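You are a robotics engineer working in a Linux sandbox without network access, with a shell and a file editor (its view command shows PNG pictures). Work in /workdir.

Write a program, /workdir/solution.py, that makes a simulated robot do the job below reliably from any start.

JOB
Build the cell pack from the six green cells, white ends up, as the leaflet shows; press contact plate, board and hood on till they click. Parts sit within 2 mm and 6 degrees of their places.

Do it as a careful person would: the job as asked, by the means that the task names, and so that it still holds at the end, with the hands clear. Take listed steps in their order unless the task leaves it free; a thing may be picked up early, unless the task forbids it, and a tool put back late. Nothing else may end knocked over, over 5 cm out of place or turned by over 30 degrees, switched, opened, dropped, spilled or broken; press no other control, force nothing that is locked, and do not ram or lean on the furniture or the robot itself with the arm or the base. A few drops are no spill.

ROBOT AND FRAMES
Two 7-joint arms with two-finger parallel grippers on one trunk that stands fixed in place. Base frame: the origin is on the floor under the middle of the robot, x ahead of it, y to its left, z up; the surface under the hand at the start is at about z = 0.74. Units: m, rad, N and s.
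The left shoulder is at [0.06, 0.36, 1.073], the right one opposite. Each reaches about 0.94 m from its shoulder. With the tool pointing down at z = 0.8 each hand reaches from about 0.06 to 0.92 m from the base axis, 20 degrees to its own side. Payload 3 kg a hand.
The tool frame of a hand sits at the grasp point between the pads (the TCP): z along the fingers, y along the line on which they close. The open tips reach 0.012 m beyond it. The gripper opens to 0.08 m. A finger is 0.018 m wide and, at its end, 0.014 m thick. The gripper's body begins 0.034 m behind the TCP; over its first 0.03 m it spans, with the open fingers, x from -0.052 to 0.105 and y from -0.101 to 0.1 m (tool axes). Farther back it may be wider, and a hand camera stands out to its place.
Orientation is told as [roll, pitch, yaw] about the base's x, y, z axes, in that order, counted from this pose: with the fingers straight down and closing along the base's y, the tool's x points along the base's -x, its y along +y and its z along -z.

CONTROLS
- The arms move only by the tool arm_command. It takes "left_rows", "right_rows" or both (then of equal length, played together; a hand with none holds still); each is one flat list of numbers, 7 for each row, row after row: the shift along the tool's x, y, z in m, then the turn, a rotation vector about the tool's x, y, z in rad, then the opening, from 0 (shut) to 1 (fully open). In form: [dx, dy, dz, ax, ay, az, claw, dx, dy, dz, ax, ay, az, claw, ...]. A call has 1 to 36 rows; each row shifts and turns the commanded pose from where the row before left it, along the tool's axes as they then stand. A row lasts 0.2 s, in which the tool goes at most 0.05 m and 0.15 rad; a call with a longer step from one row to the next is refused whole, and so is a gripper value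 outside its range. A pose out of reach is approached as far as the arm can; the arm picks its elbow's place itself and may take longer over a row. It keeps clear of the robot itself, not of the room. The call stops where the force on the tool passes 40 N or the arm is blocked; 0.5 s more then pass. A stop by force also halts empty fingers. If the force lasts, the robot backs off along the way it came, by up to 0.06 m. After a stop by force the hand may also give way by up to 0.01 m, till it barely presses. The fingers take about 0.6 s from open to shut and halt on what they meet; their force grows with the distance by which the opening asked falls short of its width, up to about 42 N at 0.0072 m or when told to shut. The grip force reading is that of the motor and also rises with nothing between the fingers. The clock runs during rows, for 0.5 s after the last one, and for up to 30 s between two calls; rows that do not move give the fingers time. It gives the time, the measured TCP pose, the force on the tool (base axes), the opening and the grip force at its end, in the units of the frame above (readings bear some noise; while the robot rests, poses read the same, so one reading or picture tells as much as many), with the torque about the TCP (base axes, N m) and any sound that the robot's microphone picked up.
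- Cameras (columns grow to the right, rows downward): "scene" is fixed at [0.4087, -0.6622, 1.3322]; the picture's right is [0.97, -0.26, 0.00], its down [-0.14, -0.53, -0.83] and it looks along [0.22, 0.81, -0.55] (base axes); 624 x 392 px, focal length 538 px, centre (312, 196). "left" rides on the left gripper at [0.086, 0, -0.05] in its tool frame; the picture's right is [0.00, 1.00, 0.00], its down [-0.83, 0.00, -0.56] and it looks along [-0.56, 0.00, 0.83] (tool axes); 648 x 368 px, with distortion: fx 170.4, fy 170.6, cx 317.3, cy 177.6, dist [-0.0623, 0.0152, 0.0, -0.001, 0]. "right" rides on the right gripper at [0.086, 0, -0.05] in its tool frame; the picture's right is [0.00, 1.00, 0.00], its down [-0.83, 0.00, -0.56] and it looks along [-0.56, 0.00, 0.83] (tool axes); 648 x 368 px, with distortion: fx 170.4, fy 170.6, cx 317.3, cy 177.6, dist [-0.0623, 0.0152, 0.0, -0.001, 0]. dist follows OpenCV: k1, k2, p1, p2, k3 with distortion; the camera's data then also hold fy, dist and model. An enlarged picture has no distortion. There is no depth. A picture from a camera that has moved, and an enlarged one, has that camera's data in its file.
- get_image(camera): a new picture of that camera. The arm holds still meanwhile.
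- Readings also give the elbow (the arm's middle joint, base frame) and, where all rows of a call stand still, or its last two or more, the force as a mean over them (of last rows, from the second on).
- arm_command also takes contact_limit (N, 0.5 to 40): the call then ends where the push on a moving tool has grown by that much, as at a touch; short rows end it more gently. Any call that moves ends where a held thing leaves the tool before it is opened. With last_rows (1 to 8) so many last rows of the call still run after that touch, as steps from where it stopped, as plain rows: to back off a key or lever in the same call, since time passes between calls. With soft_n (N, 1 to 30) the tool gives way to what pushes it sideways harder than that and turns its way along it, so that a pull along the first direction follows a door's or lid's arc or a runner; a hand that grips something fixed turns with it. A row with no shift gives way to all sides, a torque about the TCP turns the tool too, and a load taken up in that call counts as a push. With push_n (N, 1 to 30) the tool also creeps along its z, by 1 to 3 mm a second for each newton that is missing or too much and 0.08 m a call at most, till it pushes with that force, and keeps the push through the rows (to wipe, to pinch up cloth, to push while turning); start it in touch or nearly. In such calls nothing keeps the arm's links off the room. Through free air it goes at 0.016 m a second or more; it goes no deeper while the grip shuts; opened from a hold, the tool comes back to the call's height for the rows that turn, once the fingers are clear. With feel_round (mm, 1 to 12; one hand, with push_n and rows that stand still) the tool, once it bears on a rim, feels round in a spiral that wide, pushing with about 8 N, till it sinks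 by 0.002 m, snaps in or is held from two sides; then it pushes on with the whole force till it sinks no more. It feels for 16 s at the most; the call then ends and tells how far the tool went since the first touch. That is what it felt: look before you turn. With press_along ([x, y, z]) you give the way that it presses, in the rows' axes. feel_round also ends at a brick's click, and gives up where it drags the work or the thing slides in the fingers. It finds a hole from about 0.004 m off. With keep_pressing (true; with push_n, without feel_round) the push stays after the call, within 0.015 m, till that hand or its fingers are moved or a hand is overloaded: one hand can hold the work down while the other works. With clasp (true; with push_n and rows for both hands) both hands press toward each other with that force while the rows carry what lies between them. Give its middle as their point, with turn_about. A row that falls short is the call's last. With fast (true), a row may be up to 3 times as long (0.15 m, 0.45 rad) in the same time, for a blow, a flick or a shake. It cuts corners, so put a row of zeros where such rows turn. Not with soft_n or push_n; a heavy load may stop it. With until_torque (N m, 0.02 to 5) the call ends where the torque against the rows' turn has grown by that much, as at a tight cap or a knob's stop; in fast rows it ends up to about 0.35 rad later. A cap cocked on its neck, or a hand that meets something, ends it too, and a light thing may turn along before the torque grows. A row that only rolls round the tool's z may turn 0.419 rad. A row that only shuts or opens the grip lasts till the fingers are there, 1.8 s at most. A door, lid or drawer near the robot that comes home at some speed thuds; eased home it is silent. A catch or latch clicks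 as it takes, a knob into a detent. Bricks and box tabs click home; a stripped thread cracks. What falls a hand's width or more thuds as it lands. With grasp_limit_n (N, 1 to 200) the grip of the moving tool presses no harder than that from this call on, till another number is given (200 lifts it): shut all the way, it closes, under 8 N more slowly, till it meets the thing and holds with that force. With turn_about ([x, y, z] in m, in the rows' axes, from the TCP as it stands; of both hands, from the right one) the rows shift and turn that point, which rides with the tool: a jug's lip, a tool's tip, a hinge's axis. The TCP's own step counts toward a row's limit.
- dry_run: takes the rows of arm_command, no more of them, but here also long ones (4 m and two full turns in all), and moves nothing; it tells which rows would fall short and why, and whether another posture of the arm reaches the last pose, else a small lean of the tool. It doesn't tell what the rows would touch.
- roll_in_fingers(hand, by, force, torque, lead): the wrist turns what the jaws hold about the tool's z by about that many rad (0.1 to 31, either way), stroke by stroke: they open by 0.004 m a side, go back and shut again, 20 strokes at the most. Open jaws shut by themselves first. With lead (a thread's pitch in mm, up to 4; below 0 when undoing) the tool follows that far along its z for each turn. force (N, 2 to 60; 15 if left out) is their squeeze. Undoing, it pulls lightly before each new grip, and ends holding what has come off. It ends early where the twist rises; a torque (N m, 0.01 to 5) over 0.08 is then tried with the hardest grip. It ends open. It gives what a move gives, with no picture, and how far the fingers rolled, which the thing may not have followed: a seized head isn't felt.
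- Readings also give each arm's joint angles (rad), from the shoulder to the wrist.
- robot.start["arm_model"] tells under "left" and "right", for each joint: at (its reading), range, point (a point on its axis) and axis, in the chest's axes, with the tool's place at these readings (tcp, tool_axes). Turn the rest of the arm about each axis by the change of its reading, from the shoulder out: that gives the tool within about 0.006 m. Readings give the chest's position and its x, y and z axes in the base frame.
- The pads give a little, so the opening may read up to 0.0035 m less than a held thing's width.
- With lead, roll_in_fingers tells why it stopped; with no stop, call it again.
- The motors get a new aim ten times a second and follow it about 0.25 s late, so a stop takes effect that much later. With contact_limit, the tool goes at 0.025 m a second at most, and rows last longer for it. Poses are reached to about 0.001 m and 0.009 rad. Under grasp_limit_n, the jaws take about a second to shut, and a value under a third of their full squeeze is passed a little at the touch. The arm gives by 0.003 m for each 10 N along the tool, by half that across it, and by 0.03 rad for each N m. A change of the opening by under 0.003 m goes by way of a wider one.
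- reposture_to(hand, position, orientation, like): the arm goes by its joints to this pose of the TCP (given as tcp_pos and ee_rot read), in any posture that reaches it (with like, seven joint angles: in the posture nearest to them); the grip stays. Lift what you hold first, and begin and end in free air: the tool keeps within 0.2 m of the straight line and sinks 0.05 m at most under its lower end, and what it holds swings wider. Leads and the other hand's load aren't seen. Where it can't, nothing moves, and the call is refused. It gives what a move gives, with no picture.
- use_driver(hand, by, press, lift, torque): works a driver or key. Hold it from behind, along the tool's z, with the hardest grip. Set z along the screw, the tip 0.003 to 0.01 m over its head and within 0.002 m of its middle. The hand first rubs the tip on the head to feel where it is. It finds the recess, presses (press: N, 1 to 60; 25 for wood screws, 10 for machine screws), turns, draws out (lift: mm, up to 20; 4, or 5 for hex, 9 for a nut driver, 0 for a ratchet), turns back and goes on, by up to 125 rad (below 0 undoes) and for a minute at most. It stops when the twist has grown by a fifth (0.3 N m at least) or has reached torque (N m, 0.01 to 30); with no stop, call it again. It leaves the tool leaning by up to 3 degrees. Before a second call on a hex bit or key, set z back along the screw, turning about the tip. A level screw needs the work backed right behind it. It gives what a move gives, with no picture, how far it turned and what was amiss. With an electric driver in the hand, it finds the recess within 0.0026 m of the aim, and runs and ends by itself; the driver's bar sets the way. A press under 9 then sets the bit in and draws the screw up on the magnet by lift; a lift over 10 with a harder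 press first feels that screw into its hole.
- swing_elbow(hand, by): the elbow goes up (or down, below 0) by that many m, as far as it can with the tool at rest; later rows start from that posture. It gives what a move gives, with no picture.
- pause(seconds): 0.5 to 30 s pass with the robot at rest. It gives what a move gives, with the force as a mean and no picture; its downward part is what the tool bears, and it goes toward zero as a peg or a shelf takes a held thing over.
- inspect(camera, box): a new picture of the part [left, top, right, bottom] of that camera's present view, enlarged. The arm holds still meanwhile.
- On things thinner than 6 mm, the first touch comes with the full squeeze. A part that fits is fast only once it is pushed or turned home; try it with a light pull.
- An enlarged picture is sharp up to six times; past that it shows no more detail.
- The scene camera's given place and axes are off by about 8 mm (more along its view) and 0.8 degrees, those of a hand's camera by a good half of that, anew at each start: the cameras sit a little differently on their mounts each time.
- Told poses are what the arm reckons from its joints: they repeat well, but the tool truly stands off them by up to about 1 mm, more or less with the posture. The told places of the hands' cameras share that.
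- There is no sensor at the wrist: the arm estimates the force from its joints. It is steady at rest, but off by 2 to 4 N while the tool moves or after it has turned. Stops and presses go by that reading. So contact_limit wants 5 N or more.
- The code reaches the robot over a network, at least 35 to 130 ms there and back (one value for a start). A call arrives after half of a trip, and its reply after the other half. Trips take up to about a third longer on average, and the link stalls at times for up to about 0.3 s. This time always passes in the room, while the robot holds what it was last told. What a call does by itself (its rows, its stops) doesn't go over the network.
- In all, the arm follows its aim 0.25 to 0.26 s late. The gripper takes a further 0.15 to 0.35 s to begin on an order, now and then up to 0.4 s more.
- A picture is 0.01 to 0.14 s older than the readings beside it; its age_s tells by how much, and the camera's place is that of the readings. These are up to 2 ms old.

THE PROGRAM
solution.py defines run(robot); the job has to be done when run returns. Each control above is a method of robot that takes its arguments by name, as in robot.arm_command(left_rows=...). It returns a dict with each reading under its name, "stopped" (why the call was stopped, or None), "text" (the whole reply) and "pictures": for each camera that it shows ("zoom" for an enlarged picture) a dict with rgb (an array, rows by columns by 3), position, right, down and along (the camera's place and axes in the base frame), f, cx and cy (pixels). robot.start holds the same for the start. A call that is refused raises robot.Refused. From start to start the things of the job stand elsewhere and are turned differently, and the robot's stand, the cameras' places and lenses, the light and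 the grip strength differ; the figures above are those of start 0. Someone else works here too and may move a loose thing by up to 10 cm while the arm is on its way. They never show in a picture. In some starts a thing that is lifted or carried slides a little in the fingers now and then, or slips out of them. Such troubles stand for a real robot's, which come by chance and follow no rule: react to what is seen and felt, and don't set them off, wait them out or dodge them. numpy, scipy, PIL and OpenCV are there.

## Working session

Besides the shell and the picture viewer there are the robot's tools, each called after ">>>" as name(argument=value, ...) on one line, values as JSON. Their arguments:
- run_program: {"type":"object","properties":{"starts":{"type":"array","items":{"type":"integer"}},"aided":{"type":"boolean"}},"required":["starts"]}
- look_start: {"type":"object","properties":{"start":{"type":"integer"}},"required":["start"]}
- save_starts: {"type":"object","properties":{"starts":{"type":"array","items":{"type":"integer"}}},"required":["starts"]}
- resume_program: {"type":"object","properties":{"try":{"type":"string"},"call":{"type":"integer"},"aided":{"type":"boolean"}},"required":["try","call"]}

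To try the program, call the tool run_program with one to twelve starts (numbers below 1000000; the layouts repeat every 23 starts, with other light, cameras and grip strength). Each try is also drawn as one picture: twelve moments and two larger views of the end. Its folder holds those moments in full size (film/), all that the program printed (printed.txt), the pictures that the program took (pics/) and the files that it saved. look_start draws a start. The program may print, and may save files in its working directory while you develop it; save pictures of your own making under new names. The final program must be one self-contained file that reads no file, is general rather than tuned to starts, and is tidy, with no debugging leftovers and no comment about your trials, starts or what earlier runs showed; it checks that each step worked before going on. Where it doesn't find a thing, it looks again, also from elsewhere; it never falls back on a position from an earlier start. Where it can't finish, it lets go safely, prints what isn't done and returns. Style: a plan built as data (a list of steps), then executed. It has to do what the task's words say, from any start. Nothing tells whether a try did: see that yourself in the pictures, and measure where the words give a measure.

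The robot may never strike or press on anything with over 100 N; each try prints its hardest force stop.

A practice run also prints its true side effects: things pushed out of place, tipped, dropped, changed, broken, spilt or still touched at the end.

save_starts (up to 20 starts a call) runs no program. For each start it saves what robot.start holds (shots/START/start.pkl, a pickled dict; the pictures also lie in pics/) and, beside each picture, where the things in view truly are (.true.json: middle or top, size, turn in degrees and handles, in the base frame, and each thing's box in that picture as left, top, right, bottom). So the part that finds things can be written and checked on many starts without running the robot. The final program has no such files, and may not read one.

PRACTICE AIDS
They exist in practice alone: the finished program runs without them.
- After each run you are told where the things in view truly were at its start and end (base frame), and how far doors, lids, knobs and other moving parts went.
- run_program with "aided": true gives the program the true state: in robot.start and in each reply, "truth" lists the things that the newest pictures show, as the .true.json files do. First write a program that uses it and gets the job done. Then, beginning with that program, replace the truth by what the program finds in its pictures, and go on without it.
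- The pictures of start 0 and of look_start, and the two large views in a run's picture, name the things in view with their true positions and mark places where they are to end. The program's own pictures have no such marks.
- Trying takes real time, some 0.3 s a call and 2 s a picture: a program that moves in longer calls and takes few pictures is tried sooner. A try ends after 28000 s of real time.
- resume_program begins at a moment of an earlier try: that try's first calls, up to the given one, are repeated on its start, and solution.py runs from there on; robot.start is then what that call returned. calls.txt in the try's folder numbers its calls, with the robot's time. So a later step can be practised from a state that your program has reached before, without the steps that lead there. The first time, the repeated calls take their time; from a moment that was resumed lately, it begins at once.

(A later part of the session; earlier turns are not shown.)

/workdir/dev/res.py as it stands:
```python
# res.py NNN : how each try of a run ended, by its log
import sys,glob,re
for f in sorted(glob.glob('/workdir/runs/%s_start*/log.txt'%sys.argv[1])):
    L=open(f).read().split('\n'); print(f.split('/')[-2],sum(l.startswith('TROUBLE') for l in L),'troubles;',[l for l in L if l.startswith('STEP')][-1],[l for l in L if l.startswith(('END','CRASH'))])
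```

>>> run_program(starts=[65,66,73,74,75,76,77,78])

```text
start 65: the program ran to its end; ended at 547 s after 356 calls; force stops 0; side effects: none; picture: runs/028_start65/film.png
truly, at the start (base frame, m): cell tray middle [0.807, 0.091, 0.772], turned 106.0 degrees; green cell middle [0.888, 0.208, 0.773], turned -149.0 degrees; green cell middle [0.802, 0.02, 0.773], turned 1.0 degrees; green cell middle [0.629, 0.19, 0.773], turned 96.0 degrees; green cell middle [0.649, 0.304, 0.773], turned -100.0 degrees; green cell middle [0.646, 0.092, 0.773], turned 105.0 degrees; green cell middle [0.627, 0.25, 0.773], turned -162.0 degrees; contact plate middle [0.717, 0.043, 0.746], turned 48.0 degrees; usb board middle [0.788, -0.192, 0.746], turned 86.0 degrees; case hood middle [0.69, -0.191, 0.78], turned 53.0 degrees; dead cell middle [0.786, 0.372, 0.778], turned -90.0 degrees; dead cell middle [0.834, 0.276, 0.778], turned -90.0 degrees; cell stand middle [0.81, 0.3, 0.749], turned -90.0 degrees; board rest middle [0.86, -0.025, 0.747], turned -90.0 degrees
truly, at the end (base frame, m): cell tray middle [0.493, -0.005, 0.772], turned 90.0 degrees; green cell middle [0.482, -0.027, 0.779], turned -149.0 degrees; green cell middle [0.482, -0.005, 0.779], turned 1.0 degrees; green cell middle [0.503, -0.005, 0.779], turned 61.0 degrees; green cell middle [0.482, 0.017, 0.779], turned -100.0 degrees; green cell middle [0.504, 0.016, 0.779], turned 104.0 degrees; green cell middle [0.503, -0.027, 0.779], turned -162.0 degrees; contact plate middle [0.493, -0.005, 0.81], turned -91.0 degrees; usb board middle [0.493, -0.005, 0.82], turned -90.0 degrees; case hood middle [0.493, -0.005, 0.786], turned 89.0 degrees; dead cell middle [0.786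, 0.372, 0.778], turned -90.0 degrees
put cell 2 into the tray: a cell nearby seems to have moved
The cell pack is built.

start 66: the program ran to its end; ended at 477 s after 321 calls; force stops 0; side effects: none; picture: runs/028_start66/film.png
truly, at the start (base frame, m): cell tray middle [0.515, 0.221, 0.772], turned -94.0 degrees; green cell middle [0.813, 0.275, 0.773], turned 178.0 degrees; green cell middle [0.682, 0.103, 0.773], turned 117.0 degrees; green cell middle [0.567, 0.145, 0.773], turned 174.0 degrees; green cell middle [0.519, 0.312, 0.773], turned 165.0 degrees; green cell middle [0.712, 0.05, 0.773], turned -132.0 degrees; green cell middle [0.704, 0.378, 0.773], turned 90.0 degrees; contact plate middle [0.602, -0.075, 0.746], turned 97.0 degrees; usb board middle [0.683, -0.025, 0.746], turned -15.0 degrees; case hood middle [0.704, -0.292, 0.78], turned 74.0 degrees; board rest middle [0.76, -0.075, 0.747], turned -90.0 degrees; dead cell middle [0.686, 0.322, 0.778], turned -90.0 degrees; dead cell middle [0.734, 0.226, 0.778], turned -90.0 degrees; leaflet middle [0.919, 0.035, 0.873], turned -91.0 degrees; cell stand middle [0.71, 0.25, 0.749], turned -90.0 degrees
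truly, at the end (base frame, m): cell tray middle [0.484, -0.001, 0.772], turned -92.0 degrees; green cell middle [0.473, -0.001, 0.779], turned 176.0 degrees; green cell middle [0.494, -0.002, 0.779], turned 115.0 degrees; green cell middle [0.495, 0.02, 0.779], turned 143.0 degrees; green cell middle [0.473, 0.02, 0.779], turned 164.0 degrees; green cell middle [0.494, -0.023, 0.779], turned -133.0 degrees; green cell middle [0.472, -0.022, 0.779], turned 88.0 degrees; contact plate middle [0.484, -0.001, 0.81], turned 88.0 degrees; usb board middle [0.484, -0.001, 0.82], turned -91.0 degrees; case hood middle [0.484, -0.001, 0.786], turned 88.0 degrees; dead cell middle [0.686, 0.322, 0.778], turned -90.0 degrees; battery cover middle [0.7, -0.436, 0.755], turned -90.0 degrees; cell stand middle [0.71, 0.25, 0.749], turned -90.0 degrees; dead cell middle [0.734, 0.226, 0.778], turned -90.0 degrees; wide parts rest middle [0.7, -0.52, 0.746], turned -90.0 degrees; circuit board middle [0.7, -0.52, 0.755], turned -90.0 degrees
put cell 1 into the tray: a board nearby seems to have moved
The cell pack is built.

start 73: the program ran to its end; ended at 424 s after 283 calls; force stops 0; side effects: none; picture: runs/028_start73/film.png
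truly, at the start (base frame, m): cell tray middle [0.759, 0.022, 0.772], turned -23.0 degrees; green cell middle [0.759, 0.133, 0.773], turned 3.0 degrees; green cell middle [0.592, -0.026, 0.773], turned 9.0 degrees; green cell middle [0.599, 0.122, 0.773], turned 142.0 degrees; green cell middle [0.731, 0.374, 0.773], turned -40.0 degrees; green cell middle [0.562, 0.08, 0.773], turned -129.0 degrees; green cell middle [0.511, 0.167, 0.773], turned 33.0 degrees; contact plate middle [0.659, -0.077, 0.746], turned -100.0 degrees; usb board middle [0.669, 0.027, 0.746], turned 118.0 degrees; case hood middle [0.691, -0.287, 0.78], turned -123.0 degrees; dead cell middle [0.686, 0.322, 0.778], turned -90.0 degrees; dead cell middle [0.734, 0.226, 0.778], turned -90.0 degrees; cell stand middle [0.71, 0.25, 0.749], turned -90.0 degrees; board rest middle [0.76, -0.075, 0.747], turned -90.0 degrees; battery cover middle [0.7, -0.436, 0.755], turned -90.0 degrees; wide parts rest middle [0.7, -0.52, 0.746], turned -90.0 degrees
truly, at the end (base frame, m): cell tray middle [0.443, -0.019, 0.772], turned -90.0 degrees; green cell middle [0.433, -0.018, 0.779], turned 3.0 degrees; green cell middle [0.454, 0.003, 0.779], turned 10.0 degrees; green cell middle [0.433, 0.003, 0.779], turned 142.0 degrees; green cell middle [0.433, -0.04, 0.779], turned -39.0 degrees; green cell middle [0.454, -0.018, 0.779], turned -129.0 degrees; green cell middle [0.454, -0.04, 0.779], turned 34.0 degrees; contact plate middle [0.443, -0.019, 0.81], turned -90.0 degrees; usb board middle [0.443, -0.019, 0.82], turned 90.0 degrees; case hood middle [0.443, -0.019, 0.786], turned -90.0 degrees; dead cell middle [0.686, 0.322, 0.778], turned -90.0 degrees; battery cover middle [0.7, -0.436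, 0.755], turned -90.0 degrees; cell stand middle [0.71, 0.25, 0.749], turned -90.0 degrees; dead cell middle [0.734, 0.226, 0.778], turned -90.0 degrees; wide parts rest middle [0.7, -0.52, 0.746], turned -90.0 degrees; circuit board middle [0.7, -0.52, 0.755], turned -90.0 degrees
The cell pack is built.

start 74: the program ran to its end; ended at 481 s after 319 calls; force stops 0; side effects: none; picture: runs/028_start74/film.png
truly, at the start (base frame, m): cell tray middle [0.692, 0.094, 0.772], turned -84.0 degrees; green cell middle [0.539, 0.323, 0.773], turned 35.0 degrees; green cell middle [0.848, 0.352, 0.773], turned -88.0 degrees; green cell middle [0.903, 0.288, 0.773], turned 162.0 degrees; green cell middle [0.585, 0.32, 0.773], turned 15.0 degrees; green cell middle [0.618, 0.108, 0.773], turned -127.0 degrees; green cell middle [0.495, 0.201, 0.773], turned -116.0 degrees; contact plate middle [0.589, -0.157, 0.746], turned -162.0 degrees; usb board middle [0.554, -0.011, 0.746], turned 43.0 degrees; case hood middle [0.677, -0.046, 0.78], turned -95.0 degrees; dead cell middle [0.686, 0.372, 0.778], turned -90.0 degrees; cell stand middle [0.71, 0.3, 0.749], turned -90.0 degrees; dead cell middle [0.734, 0.276, 0.778], turned -90.0 degrees
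truly, at the end (base frame, m): cell tray middle [0.432, 0.01, 0.772], turned -90.0 degrees; green cell middle [0.443, -0.011, 0.779], turned 34.0 degrees; green cell middle [0.421, 0.01, 0.779], turned -88.0 degrees; green cell middle [0.421, -0.012, 0.779], turned 162.0 degrees; green cell middle [0.421, 0.031, 0.779], turned 15.0 degrees; green cell middle [0.443, 0.01, 0.779], turned -127.0 degrees; green cell middle [0.443, 0.031, 0.779], turned -116.0 degrees; contact plate middle [0.432, 0.01, 0.81], turned -90.0 degrees; usb board middle [0.432, 0.01, 0.82], turned 90.0 degrees; case hood middle [0.432, 0.01, 0.786], turned -90.0 degrees; dead cell middle [0.686, 0.372, 0.778], turned -90.0 degrees; battery cover middle [0.7, -0.386, 0.755], turned -90.0 degrees; cell stand middle [0.71, 0.3, 0.749], turned -90.0 degrees; dead cell middle [0.734, 0.276, 0.778], turned -90.0 degrees; circuit board middle [0.7, -0.47, 0.755], turned -90.0 degrees; wide parts rest middle [0.7, -0.47, 0.746], turned -90.0 degrees
The cell pack is built.

start 75: the program ran to its end; ended at 481 s after 313 calls; force stops 0; side effects: none; picture: runs/028_start75/film.png
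truly, at the start (base frame, m): cell tray middle [0.601, 0.297, 0.772], turned 78.0 degrees; green cell middle [0.679, 0.137, 0.773], turned 150.0 degrees; green cell middle [0.617, 0.082, 0.773], turned -61.0 degrees; green cell middle [0.664, 0.095, 0.773], turned -147.0 degrees; green cell middle [0.744, 0.167, 0.773], turned 142.0 degrees; green cell middle [0.717, 0.087, 0.773], turned 65.0 degrees; green cell middle [0.849, 0.352, 0.773], turned -53.0 degrees; contact plate middle [0.546, 0.076, 0.746], turned 128.0 degrees; usb board middle [0.765, -0.136, 0.746], turned 179.0 degrees; case hood middle [0.666, -0.156, 0.78], turned 15.0 degrees; dead cell middle [0.736, 0.372, 0.778], turned -90.0 degrees; cell stand middle [0.76, 0.3, 0.749], turned -90.0 degrees; dead cell middle [0.784, 0.276, 0.778], turned -90.0 degrees
truly, at the end (base frame, m): cell tray middle [0.476, -0.011, 0.772], turned 89.0 degrees; green cell middle [0.487, -0.033, 0.779], turned 150.0 degrees; green cell middle [0.487, 0.01, 0.779], turned -62.0 degrees; green cell middle [0.487, -0.011, 0.779], turned -178.0 degrees; green cell middle [0.465, -0.011, 0.779], turned 142.0 degrees; green cell middle [0.465, 0.01, 0.779], turned 65.0 degrees; green cell middle [0.465, -0.032, 0.779], turned -54.0 degrees; contact plate middle [0.476, -0.011, 0.81], turned -91.0 degrees; usb board middle [0.476, -0.011, 0.82], turned 90.0 degrees; case hood middle [0.476, -0.011, 0.786], turned 89.0 degrees; dead cell middle [0.736, 0.372, 0.778], turned -90.0 degrees; battery cover middle [0.75, -0.386, 0.755], turned -90.0 degrees; cell stand middle [0.76, 0.3, 0.749], turned -90.0 degrees; circuit board middle [0.75, -0.47, 0.755], turned -90.0 degrees; wide parts rest middle [0.75, -0.47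, 0.746], turned -90.0 degrees; dead cell middle [0.784, 0.276, 0.778], turned -90.0 degrees
The cell pack is built.

start 76: the program ran to its end; ended at 563 s after 379 calls; force stops 0; side effects: none; picture: runs/028_start76/film.png
truly, at the start (base frame, m): cell tray middle [0.746, 0.063, 0.772], turned -12.0 degrees; green cell middle [0.661, 0.032, 0.773], turned -53.0 degrees; green cell middle [0.8, -0.112, 0.773], turned -131.0 degrees; green cell middle [0.891, 0.102, 0.773], turned -26.0 degrees; green cell middle [0.658, 0.135, 0.773], turned -47.0 degrees; green cell middle [0.937, 0.324, 0.773], turned -1.0 degrees; green cell middle [0.82, 0.095, 0.773], turned -108.0 degrees; contact plate middle [0.705, -0.057, 0.746], turned -89.0 degrees; usb board middle [0.711, -0.029, 0.759], turned -105.0 degrees; case hood middle [0.762, -0.195, 0.78], turned -24.0 degrees; dead cell middle [0.786, 0.322, 0.778], turned -90.0 degrees; dead cell middle [0.834, 0.226, 0.778], turned -90.0 degrees; cell stand middle [0.81, 0.25, 0.749], turned -90.0 degrees
truly, at the end (base frame, m): cell tray middle [0.488, 0.0, 0.772], turned -91.0 degrees; green cell middle [0.499, 0.022, 0.779], turned -54.0 degrees; green cell middle [0.499, -0.021, 0.779], turned -131.0 degrees; green cell middle [0.477, 0.0, 0.779], turned -26.0 degrees; green cell middle [0.499, 0.0, 0.779], turned -17.0 degrees; green cell middle [0.477, -0.021, 0.779], turned -2.0 degrees; green cell middle [0.478, 0.022, 0.779], turned -110.0 degrees; contact plate middle [0.488, 0.0, 0.81], turned -91.0 degrees; usb board middle [0.488, 0.0, 0.82], turned -91.0 degrees; case hood middle [0.488, 0.0, 0.786], turned 89.0 degrees; dead cell middle [0.786, 0.322, 0.778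], turned -90.0 degrees
put cell 2 into the tray: a cell nearby seems to have moved
The cell pack is built.

start 77: the program ran to its end; ended at 510 s after 328 calls; force stops 0; side effects: none; picture: runs/028_start77/film.png
truly, at the start (base frame, m): cell tray middle [0.678, 0.008, 0.772], turned 116.0 degrees; green cell middle [0.621, 0.113, 0.773], turned -61.0 degrees; green cell middle [0.621, 0.236, 0.773], turned -33.0 degrees; green cell middle [0.784, 0.037, 0.773], turned 4.0 degrees; green cell middle [0.674, 0.164, 0.773], turned -164.0 degrees; green cell middle [0.81, 0.382, 0.773], turned -127.0 degrees; green cell middle [0.849, 0.311, 0.773], turned 122.0 degrees; contact plate middle [0.844, -0.213, 0.746], turned -62.0 degrees; usb board middle [0.739, -0.08, 0.749], turned 90.0 degrees; case hood middle [0.729, -0.248, 0.78], turned 163.0 degrees; dead cell middle [0.736, 0.322, 0.778], turned -90.0 degrees; dead cell middle [0.784, 0.226, 0.778], turned -90.0 degrees; cell stand middle [0.76, 0.25, 0.749], turned -90.0 degrees; board rest middle [0.728, -0.137, 0.747], turned -97.0 degrees
truly, at the end (base frame, m): cell tray middle [0.481, 0.003, 0.772], turned 89.0 degrees; green cell middle [0.492, 0.024, 0.779], turned -56.0 degrees; green cell middle [0.491, -0.018, 0.779], turned -34.0 degrees; green cell middle [0.471, 0.025, 0.779], turned 3.0 degrees; green cell middle [0.492, 0.003, 0.779], turned -165.0 degrees; green cell middle [0.47, -0.018, 0.779], turned -128.0 degrees; green cell middle [0.47, 0.003, 0.779], turned 122.0 degrees; contact plate middle [0.481, 0.003, 0.81], turned 89.0 degrees; usb board middle [0.481, 0.003, 0.82], turned 89.0 degrees; case hood middle [0.481, 0.003, 0.786],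 turned -91.0 degrees; dead cell middle [0.736, 0.322, 0.778], turned -90.0 degrees; battery cover middle [0.75, -0.436, 0.755], turned -90.0 degrees; cell stand middle [0.76, 0.25, 0.749], turned -90.0 degrees
The cell pack is built.

start 78: the program ran to its end; ended at 548 s after 344 calls; force stops 0; side effects: none; picture: runs/028_start78/film.png
truly, at the start (base frame, m): cell tray middle [0.793, -0.116, 0.772], turned 162.0 degrees; green cell middle [0.764, 0.208, 0.773], turned -139.0 degrees; green cell middle [0.719, 0.17, 0.773], turned 15.0 degrees; green cell middle [0.731, 0.469, 0.773], turned 29.0 degrees; green cell middle [0.874, 0.425, 0.773], turned -83.0 degrees; green cell middle [0.756, 0.114, 0.773], turned -159.0 degrees; green cell middle [0.646, 0.259, 0.773], turned 19.0 degrees; contact plate middle [0.69, -0.115, 0.746], turned -121.0 degrees; usb board middle [0.669, 0.018, 0.746], turned 21.0 degrees; case hood middle [0.638, 0.178, 0.78], turned 11.0 degrees; dead cell middle [0.736, 0.422, 0.778], turned -90.0 degrees; dead cell middle [0.784, 0.326, 0.778], turned -90.0 degrees; battery cover middle [0.75, -0.336, 0.755], turned -90.0 degrees; cell stand middle [0.76, 0.35, 0.749], turned -90.0 degrees; board rest middle [0.81, 0.025, 0.747], turned -90.0 degrees; wide parts rest middle [0.75, -0.42, 0.746], turned -90.0 degrees
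truly, at the end (base frame, m): cell tray middle [0.484, -0.002, 0.772], turned 90.0 degrees; green cell middle [0.473, 0.019, 0.779], turned -145.0 degrees; green cell middle [0.495, 0.019, 0.779], turned 16.0 degrees; green cell middle [0.473, -0.002, 0.779], turned 75.0 degrees; green cell middle [0.473, -0.023, 0.779], turned -81.0 degrees; green cell middle [0.495, -0.002, 0.779], turned -160.0 degrees; green cell middle [0.495, -0.023, 0.779], turned 18.0 degrees; contact plate middle [0.484, -0.002, 0.81], turned -90.0 degrees; usb board middle [0.484, -0.002, 0.82], turned 90.0 degrees; case hood middle [0.484, -0.002, 0.786], turned -90.0 degrees; dead cell middle [0.736, 0.422, 0.778], turned -90.0 degrees; battery cover middle [0.75, -0.336, 0.755], turned -90.0 degrees; circuit board middle [0.75, -0.42, 0.755], turned -90.0 degrees; cell stand middle [0.76, 0.35, 0.749], turned -90.0 degrees; wide parts rest middle [0.75, -0.42, 0.746], turned -90.0 degrees; dead cell middle [0.784, 0.326, 0.778], turned -90.0 degrees
press the board on: the right hand stopped: the held thing left the tool
The cell pack is built.
```

View /workdir/runs/028_start78/film.png

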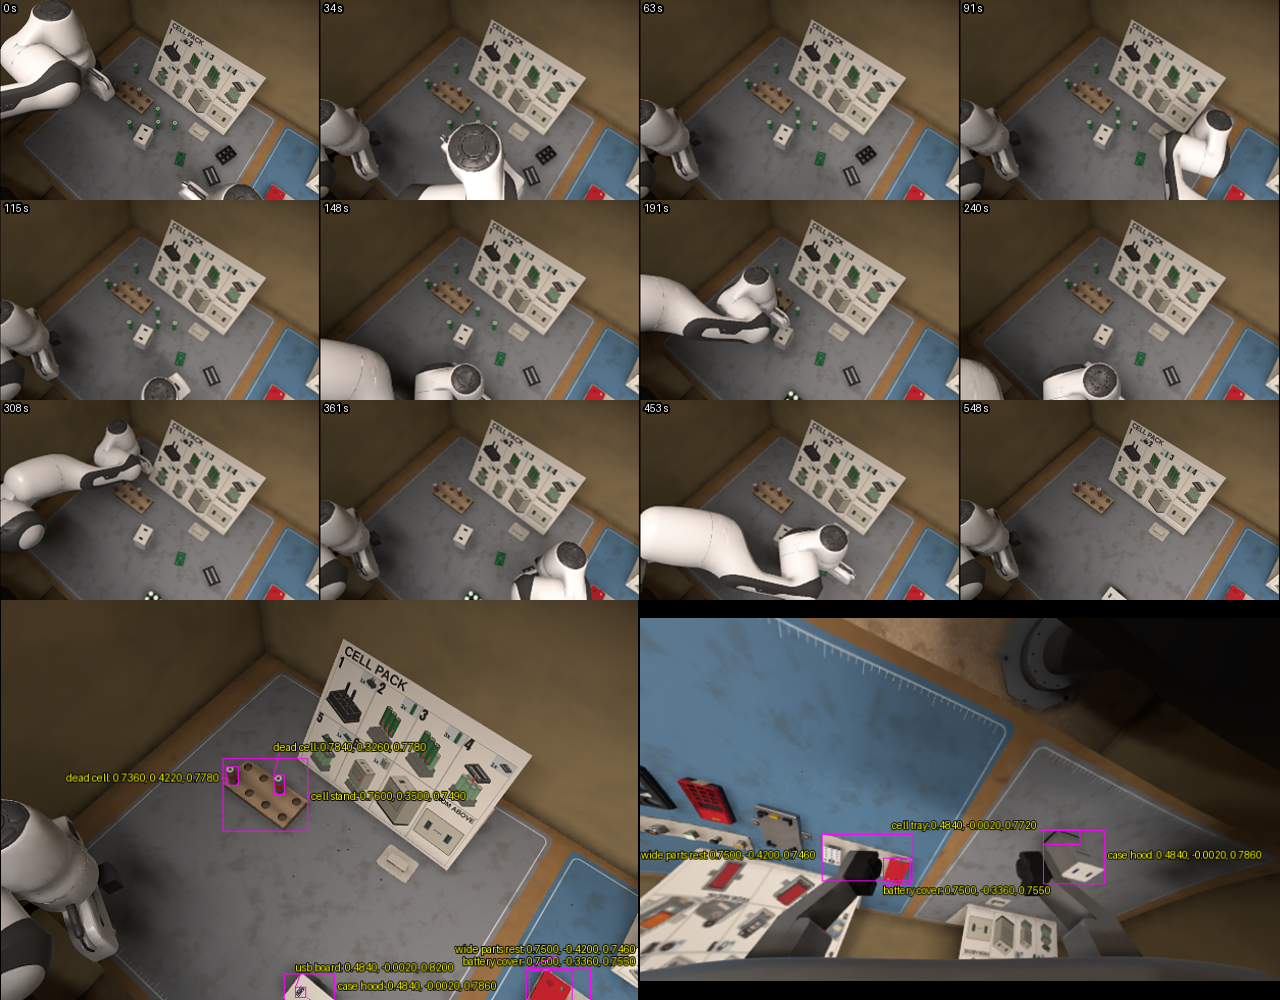

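```bash
cd /workdir; python3 dev/res.py 028; grep -h 'leant\|thud\|crack' runs/028_*/log.txt | cut -c1-260 | head; python3 dev/final.py /tmp/final.py
```

```text
028_start65 1 troubles; STEP press the hood on 0 ['END calls 356 real 825 cpu 84 MB 234']
028_start66 1 troubles; STEP press the hood on 0 ['END calls 321 real 713 cpu 53 MB 227']
028_start73 0 troubles; STEP press the hood on 0 ['END calls 283 real 628 cpu 50 MB 227']
028_start74 0 troubles; STEP press the hood on 0 ['END calls 319 real 699 cpu 53 MB 228']
028_start75 0 troubles; STEP press the hood on 0 ['END calls 313 real 702 cpu 56 MB 228']
028_start76 1 troubles; STEP press the hood on 0 ['END calls 379 real 813 cpu 58 MB 229']
028_start77 0 troubles; STEP press the hood on 0 ['END calls 328 real 743 cpu 60 MB 227']
028_start78 1 troubles; STEP press the hood on 0 ['END calls 344 real 782 cpu 65 MB 239']
1917 lines
unused ['run']
write-only set()
```

>>> run_program(starts=[79,80,81,82,83,84,85,86])

```text
start 79: the program ran to its end; ended at 496 s after 315 calls; force stops 0; side effects: none; picture: runs/029_start79/film.png
truly, at the start (base frame, m): cell tray middle [0.702, -0.143, 0.772], turned 78.0 degrees; green cell middle [0.72, 0.121, 0.773], turned -95.0 degrees; green cell middle [0.631, 0.332, 0.773], turned 146.0 degrees; green cell middle [0.678, 0.112, 0.773], turned -129.0 degrees; green cell middle [0.844, 0.376, 0.773], turned 26.0 degrees; green cell middle [0.639, 0.162, 0.773], turned -176.0 degrees; green cell middle [0.791, 0.427, 0.773], turned 116.0 degrees; contact plate middle [0.571, 0.137, 0.746], turned -71.0 degrees; usb board middle [0.671, 0.019, 0.746], turned 15.0 degrees; case hood middle [0.558, 0.037, 0.78], turned 93.0 degrees; dead cell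 middle [0.686, 0.372, 0.778], turned -90.0 degrees; dead cell middle [0.734, 0.276, 0.778], turned -90.0 degrees; cell stand middle [0.71, 0.3, 0.749], turned -90.0 degrees; board rest middle [0.76, -0.025, 0.747], turned -90.0 degrees
truly, at the end (base frame, m): cell tray middle [0.412, 0.035, 0.772], turned 91.0 degrees; green cell middle [0.423, 0.014, 0.779], turned -95.0 degrees; green cell middle [0.401, 0.056, 0.779], turned 147.0 degrees; green cell middle [0.423, 0.036, 0.779], turned -120.0 degrees; green cell middle [0.401, 0.014, 0.779], turned 27.0 degrees; green cell middle [0.423, 0.057, 0.779], turned -175.0 degrees; green cell middle [0.401, 0.035, 0.779], turned 117.0 degrees; contact plate middle [0.412, 0.035, 0.81], turned -89.0 degrees; usb board middle [0.412, 0.035, 0.82], turned -89.0 degrees; case hood middle [0.412, 0.035, 0.786], turned 91.0 degrees; dead cell middle [0.686, 0.372, 0.778], turned -90.0 degrees; battery cover middle [0.7, -0.386, 0.755], turned -90.0 degrees; cell stand middle [0.71, 0.3, 0.749], turned -90.0 degrees; dead cell middle [0.734, 0.276, 0.778], turned -90.0 degrees; circuit board middle [0.7, -0.47, 0.755], turned -90.0 degrees; wide parts rest middle [0.7, -0.47, 0.746], turned -90.0 degrees
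The cell pack is built.

start 80: the program ran to its end; ended at 714 s after 407 calls; force stops 0; side effects: none; picture: runs/029_start80/film.png
truly, at the start (base frame, m): cell tray middle [0.485, 0.147, 0.772], turned 41.0 degrees; green cell middle [0.666, 0.033, 0.773], turned -151.0 degrees; green cell middle [0.782, 0.11, 0.773], turned -169.0 degrees; green cell middle [0.555, 0.245, 0.773], turned -174.0 degrees; green cell middle [0.737, 0.017, 0.773], turned -18.0 degrees; green cell middle [0.783, 0.325, 0.773], turned 24.0 degrees; green cell middle [0.547, 0.047, 0.773], turned -56.0 degrees; contact plate middle [0.643, -0.048, 0.746], turned -107.0 degrees; usb board middle [0.781, -0.129, 0.754], turned -180.0 degrees; case hood middle [0.642, -0.231, 0.78], turned -167.0 degrees; dead cell middle [0.686, 0.322, 0.778], turned -90.0 degrees; board rest middle [0.751, -0.108, 0.746], turned -90.0 degrees; dead cell middle [0.734, 0.226, 0.778], turned -90.0 degrees; battery cover middle [0.7, -0.436, 0.755], turned -90.0 degrees; cell stand middle [0.71, 0.25, 0.749], turned -90.0 degrees; wide parts rest middle [0.7, -0.52, 0.746], turned -90.0 degrees
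truly, at the end (base frame, m): cell tray middle [0.428, -0.04, 0.772], turned 90.0 degrees; green cell middle [0.439, -0.04, 0.779], turned -151.0 degrees; green cell middle [0.418, -0.039, 0.779], turned -170.0 degrees; green cell middle [0.439, -0.061, 0.779], turned -175.0 degrees; green cell middle [0.418, -0.018, 0.779], turned -19.0 degrees; green cell middle [0.418, -0.061, 0.779], turned 24.0 degrees; green cell middle [0.439, -0.018, 0.779], turned -56.0 degrees; contact plate middle [0.428, -0.04, 0.81], turned -91.0 degrees; usb board middle [0.428, -0.04, 0.82], turned 89.0 degrees; case hood middle [0.428, -0.04, 0.786], turned -91.0 degrees; dead cell middle [0.686, 0.322, 0.778], turned -90.0 degrees; battery cover middle [0.7, -0.436, 0.755], turned -90.0 degrees; cell stand middle [0.71, 0.25, 0.749], turned -90.0 degrees; dead cell middle [0.734, 0.226, 0.778], turned -90.0 degrees; wide parts rest middle [0.7, -0.52, 0.746], turned -90.0 degrees; circuit board middle [0.7, -0.52, 0.755], turned -90.0 degrees
find the parts: no board is in sight
stand the tray where both hands reach it: a cell nearby seems to have moved
press the contact plate on: the contact plate is not where it was
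The cell pack is built.

start 81: the program ran to its end; ended at 624 s after 411 calls; force stops 0; side effects: none; picture: runs/029_start81/film.png
truly, at the start (base frame, m): cell tray middle [0.767, 0.07, 0.772], turned -81.0 degrees; green cell middle [0.705, 0.483, 0.773], turned -165.0 degrees; green cell middle [0.685, 0.144, 0.773], turned 104.0 degrees; green cell middle [0.599, 0.062, 0.773], turned 61.0 degrees; green cell middle [0.853, 0.477, 0.773], turned -149.0 degrees; green cell middle [0.64, 0.01, 0.773], turned 37.0 degrees; green cell middle [0.568, 0.247, 0.773], turned -177.0 degrees; contact plate middle [0.671, 0.07, 0.746], turned -12.0 degrees; usb board middle [0.616, -0.111, 0.746], turned -44.0 degrees; case hood middle [0.63, -0.194, 0.78], turned -166.0 degrees; dead cell middle [0.686, 0.372, 0.778], turned -90.0 degrees; board rest middle [0.76, -0.025, 0.747], turned -90.0 degrees; cell stand middle [0.71, 0.3, 0.749], turned -90.0 degrees; dead cell middle [0.734, 0.276, 0.778], turned -90.0 degrees; battery cover middle [0.7, -0.386, 0.755], turned -90.0 degrees
truly, at the end (base frame, m): cell tray middle [0.489, 0.011, 0.772], turned 88.0 degrees; green cell middle [0.499, -0.011, 0.779], turned 133.0 degrees; green cell middle [0.5, 0.032, 0.779], turned 100.0 degrees; green cell middle [0.477, -0.01, 0.779], turned -93.0 degrees; green cell middle [0.478, 0.033, 0.779], turned -149.0 degrees; green cell middle [0.478, 0.011, 0.779], turned 150.0 degrees; green cell middle [0.5, 0.011, 0.779], turned -179.0 degrees; contact plate middle [0.489, 0.011, 0.81], turned -91.0 degrees; usb board middle [0.489, 0.011, 0.82], turned -91.0 degrees; case hood middle [0.489, 0.011, 0.786], turned -92.0 degrees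; dead cell middle [0.686, 0.372, 0.778], turned -90.0 degrees; battery cover middle [0.7, -0.386, 0.755], turned -90.0 degrees; cell stand middle [0.71, 0.3, 0.749], turned -90.0 degrees; dead cell middle [0.734, 0.276, 0.778], turned -90.0 degrees; circuit board middle [0.7, -0.47, 0.755], turned -90.0 degrees; wide parts rest middle [0.7, -0.47, 0.746], turned -90.0 degrees
stand the tray where both hands reach it: the left hand stopped: the held thing left the tool
stand the tray where both hands reach it: a contact plate nearby seems to have moved
The cell pack is built.

start 82: the program ran to its end; ended at 481 s after 327 calls; force stops 0; side effects: none; picture: runs/029_start82/film.png
truly, at the start (base frame, m): cell tray middle [0.676, -0.169, 0.772], turned -85.0 degrees; green cell middle [0.641, 0.059, 0.773], turned 84.0 degrees; green cell middle [0.696, 0.195, 0.773], turned -15.0 degrees; green cell middle [0.738, 0.175, 0.773], turned 16.0 degrees; green cell middle [0.616, 0.411, 0.773], turned -2.0 degrees; green cell middle [0.762, 0.538, 0.773], turned -69.0 degrees; green cell middle [0.51, 0.227, 0.773], turned -102.0 degrees; contact plate middle [0.611, 0.152, 0.746], turned 123.0 degrees; usb board middle [0.661, -0.016, 0.746], turned 146.0 degrees; case hood middle [0.754, -0.082, 0.78], turned -178.0 degrees; dead cell middle [0.734, 0.326, 0.778], turned -90.0 degrees; board rest middle [0.76, 0.025, 0.747], turned -90.0 degrees; dead cell middle [0.686, 0.422, 0.778], turned -90.0 degrees; battery cover middle [0.7, -0.336, 0.755], turned -90.0 degrees; cell stand middle [0.71, 0.35, 0.749], turned -90.0 degrees; wide parts rest middle [0.7, -0.42, 0.746], turned -90.0 degrees
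truly, at the end (base frame, m): cell tray middle [0.49, -0.001, 0.772], turned -90.0 degrees; green cell middle [0.501, 0.021, 0.779], turned 82.0 degrees; green cell middle [0.5, -0.022, 0.779], turned -16.0 degrees; green cell middle [0.479, 0.021, 0.779], turned 16.0 degrees; green cell middle [0.479, -0.001, 0.779], turned -3.0 degrees; green cell middle [0.479, -0.022, 0.779], turned -145.0 degrees; green cell middle [0.5, -0.001, 0.779], turned -132.0 degrees; contact plate middle [0.49, -0.001, 0.81], turned 90.0 degrees; usb board middle [0.49, -0.001, 0.82], turned 90.0 degrees; case hood middle [0.49, -0.001, 0.786], turned -91.0 degrees; dead cell middle [0.686, 0.422, 0.778], turned -90.0 degrees; battery cover middle [0.7, -0.336, 0.755], turned -90.0 degrees; cell stand middle [0.71, 0.35, 0.749], turned -90.0 degrees; circuit board middle [0.7, -0.42, 0.755], turned -90.0 degrees; wide parts rest middle [0.7, -0.42, 0.746], turned -90.0 degrees; dead cell middle [0.734, 0.326, 0.778], turned -90.0 degrees
put cell 2 into the tray: a cell nearby seems to have moved
The cell pack is built.

start 83: the program ran to its end; ended at 722 s after 454 calls; force stops 0; side effects: none; picture: runs/029_start83/film.png
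truly, at the start (base frame, m): cell tray middle [0.575, 0.1, 0.772], turned 18.0 degrees; green cell middle [0.534, 0.329, 0.773], turned 70.0 degrees; green cell middle [0.689, 0.179, 0.773], turned 112.0 degrees; green cell middle [0.77, 0.099, 0.773], turned -125.0 degrees; green cell middle [0.682, 0.466, 0.773], turned 33.0 degrees; green cell middle [0.538, 0.394, 0.773], turned 63.0 degrees; green cell middle [0.718, 0.125, 0.773], turned 48.0 degrees; contact plate middle [0.582, 0.219, 0.746], turned 104.0 degrees; usb board middle [0.551, 0.184, 0.755], turned -114.0 degrees; case hood middle [0.716, -0.15, 0.78], turned -71.0 degrees; dead cell middle [0.686, 0.372, 0.778], turned -90.0 degrees; cell stand middle [0.71, 0.3, 0.749], turned -90.0 degrees; dead cell middle [0.734, 0.276, 0.778], turned -90.0 degrees; board rest middle [0.76, -0.025, 0.747], turned -90.0 degrees; leaflet middle [0.912, 0.026, 0.873], turned -91.0 degrees
truly, at the end (base frame, m): cell tray middle [0.488, -0.009, 0.772], turned 89.0 degrees; green cell middle [0.499, -0.009, 0.779], turned 69.0 degrees; green cell middle [0.499, 0.013, 0.779], turned 112.0 degrees; green cell middle [0.477, -0.03, 0.779], turned -5.0 degrees; green cell middle [0.478, 0.013, 0.779], turned -12.0 degrees; green cell middle [0.499, -0.03, 0.779], turned 62.0 degrees; green cell middle [0.477, -0.008, 0.779], turned 29.0 degrees; contact plate middle [0.488, -0.009, 0.81], turned 89.0 degrees; usb board middle [0.488, -0.009, 0.82], turned -91.0 degrees; case hood middle [0.488, -0.009, 0.786], turned 89.0 degrees; dead cell middle [0.686, 0.372, 0.778], turned -90.0 degrees; battery cover middle [0.7, -0.386, 0.755], turned -90.0 degrees; cell stand middle [0.71, 0.3, 0.749], turned -90.0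 degrees; dead cell middle [0.734, 0.276, 0.778], turned -90.0 degrees; circuit board middle [0.7, -0.47, 0.755], turned -90.0 degrees; wide parts rest middle [0.7, -0.47, 0.746], turned -90.0 degrees
put cell 1 into the tray: the left hand stopped: the held thing left the tool
put cell 2 into the tray: the left hand stopped: the held thing left the tool
put cell 6 into the tray: there is no free way for the cell
The cell pack is built.

start 84: the program ran to its end; ended at 474 s after 305 calls; force stops 0; side effects: none; picture: runs/029_start84/film.png
truly, at the start (base frame, m): cell tray middle [0.707, 0.056, 0.772], turned -93.0 degrees; green cell middle [0.815, 0.36, 0.773], turned 48.0 degrees; green cell middle [0.613, 0.055, 0.773], turned -79.0 degrees; green cell middle [0.622, 0.101, 0.773], turned 69.0 degrees; green cell middle [0.636, 0.17, 0.773], turned -165.0 degrees; green cell middle [0.849, 0.21, 0.773], turned -47.0 degrees; green cell middle [0.836, 0.262, 0.773], turned -57.0 degrees; contact plate middle [0.616, -0.038, 0.746], turned -90.0 degrees; usb board middle [0.654, -0.151, 0.746], turned 97.0 degrees; case hood middle [0.787, 0.047, 0.78], turned -70.0 degrees; dead cell middle [0.736, 0.322, 0.778], turned -90.0 degrees; dead cell middle [0.784, 0.226, 0.778], turned -90.0 degrees; cell stand middle [0.76, 0.25, 0.749], turned -90.0 degrees; board rest middle [0.81, -0.075, 0.747], turned -90.0 degrees; battery cover middle [0.75, -0.436, 0.755], turned -90.0 degrees
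truly, at the end (base frame, m): cell tray middle [0.479, 0.002, 0.772], turned -89.0 degrees; green cell middle [0.469, 0.001, 0.779], turned 49.0 degrees; green cell middle [0.49, 0.023, 0.779], turned -108.0 degrees; green cell middle [0.49, 0.002, 0.779], turned 69.0 degrees; green cell middle [0.49, -0.019, 0.779], turned -168.0 degrees; green cell middle [0.469, -0.02, 0.779], turned -46.0 degrees; green cell middle [0.469, 0.023, 0.779], turned -56.0 degrees; contact plate middle [0.479, 0.002, 0.81], turned -90.0 degrees; usb board middle [0.479, 0.002, 0.82], turned 90.0 degrees; case hood middle [0.479, 0.002, 0.786], turned -90.0 degrees; dead cell middle [0.736, 0.322, 0.778], turned -90.0 degrees; battery cover middle [0.75, -0.436, 0.755], turned -90.0 degrees; cell stand middle [0.76, 0.25, 0.749], turned -90.0 degrees
The cell pack is built.

start 85: the program ran to its end; ended at 509 s after 348 calls; force stops 0; side effects: none; picture: runs/029_start85/film.png
truly, at the start (base frame, m): cell tray middle [0.595, 0.365, 0.772], turned -2.0 degrees; green cell middle [0.756, 0.171, 0.773], turned 102.0 degrees; green cell middle [0.656, 0.121, 0.773], turned 51.0 degrees; green cell middle [0.826, 0.318, 0.773], turned 82.0 degrees; green cell middle [0.666, 0.384, 0.773], turned 89.0 degrees; green cell middle [0.701, 0.126, 0.773], turned -111.0 degrees; green cell middle [0.838, 0.153, 0.773], turned -161.0 degrees; contact plate middle [0.758, -0.162, 0.746], turned 47.0 degrees; usb board middle [0.663, 0.241, 0.746], turned -150.0 degrees; case hood middle [0.661, -0.084, 0.78], turned -19.0 degrees; key mat middle [0.75, -0.5, 0.755], turned -90.0 degrees; circuit board middle [0.75, -0.42, 0.755], turned -90.0 degrees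; wide parts rest middle [0.75, -0.42, 0.746], turned -90.0 degrees; flip phone housing middle [0.688, -0.745, 0.747], turned -90.0 degrees; battery cover middle [0.75, -0.336, 0.755], turned -90.0 degrees; dead cell middle [0.736, 0.422, 0.778], turned -90.0 degrees
truly, at the end (base frame, m): cell tray middle [0.48, 0.0, 0.772], turned -90.0 degrees; green cell middle [0.491, -0.022, 0.779], turned 102.0 degrees; green cell middle [0.49, 0.021, 0.779], turned 51.0 degrees; green cell middle [0.469, 0.0, 0.779], turned 83.0 degrees; green cell middle [0.469, 0.021, 0.779], turned 89.0 degrees; green cell middle [0.491, 0.0, 0.779], turned -112.0 degrees; green cell middle [0.469, -0.022, 0.779], turned -162.0 degrees; contact plate middle [0.48, 0.0, 0.81], turned -90.0 degrees; usb board middle [0.48, 0.0, 0.82], turned -91.0 degrees; case hood middle [0.48, 0.0, 0.786], turned -90.0 degrees; dead cell middle [0.736, 0.422, 0.778], turned -90.0 degrees; battery cover middle [0.75, -0.336, 0.755], turned -90.0 degrees; circuit board middle [0.75, -0.42, 0.755], turned -90.0 degrees; cell stand middle [0.76, 0.35, 0.749], turned -90.0 degrees; wide parts rest middle [0.75, -0.42, 0.746], turned -90.0 degrees; dead cell middle [0.784, 0.326, 0.778], turned -90.0 degrees
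The cell pack is built.

start 86: the program ran to its end; ended at 481 s after 323 calls; force stops 0; side effects: none; picture: runs/029_start86/film.png
truly, at the start (base frame, m): cell tray middle [0.563, -0.146, 0.772], turned 50.0 degrees; green cell middle [0.77, 0.029, 0.773], turned -115.0 degrees; green cell middle [0.599, 0.078, 0.773], turned -105.0 degrees; green cell middle [0.632, 0.129, 0.773], turned -52.0 degrees; green cell middle [0.601, 0.267, 0.773], turned 4.0 degrees; green cell middle [0.704, 0.049, 0.773], turned -159.0 degrees; green cell middle [0.68, 0.245, 0.773], turned -69.0 degrees; contact plate middle [0.757, -0.257, 0.746], turned -139.0 degrees; usb board middle [0.696, -0.051, 0.746], turned -9.0 degrees; case hood middle [0.715, -0.162, 0.78], turned -100.0 degrees; board rest middle [0.81, -0.075, 0.747], turned -90.0 degrees; dead cell middle [0.736, 0.322, 0.778], turned -90.0 degrees; battery cover middle [0.75, -0.436, 0.755], turned -90.0 degrees; cell stand middle [0.76, 0.25, 0.749], turned -90.0 degrees; dead cell middle [0.784, 0.226, 0.778], turned -90.0 degrees
truly, at the end (base frame, m): cell tray middle [0.481, 0.002, 0.772], turned 89.0 degrees; green cell middle [0.492, 0.023, 0.779], turned -106.0 degrees; green cell middle [0.492, 0.002, 0.779], turned -57.0 degrees; green cell middle [0.47, 0.002, 0.779], turned 3.0 degrees; green cell middle [0.491, -0.02, 0.779], turned -160.0 degrees; green cell middle [0.47, -0.019, 0.779], turned -70.0 degrees; contact plate middle [0.481, 0.002, 0.81], turned 89.0 degrees; usb board middle [0.481, 0.002, 0.82], turned 89.0 degrees; case hood middle [0.481, 0.002, 0.786], turned -91.0 degrees; dead cell middle [0.736, 0.322, 0.778], turned -90.0 degrees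; battery cover middle [0.75, -0.436, 0.755], turned -90.0 degrees; cell stand middle [0.76, 0.25, 0.749], turned -90.0 degrees
put cell 4 into the tray: the left hand stopped: the held thing left the tool
The cell pack is built.
```

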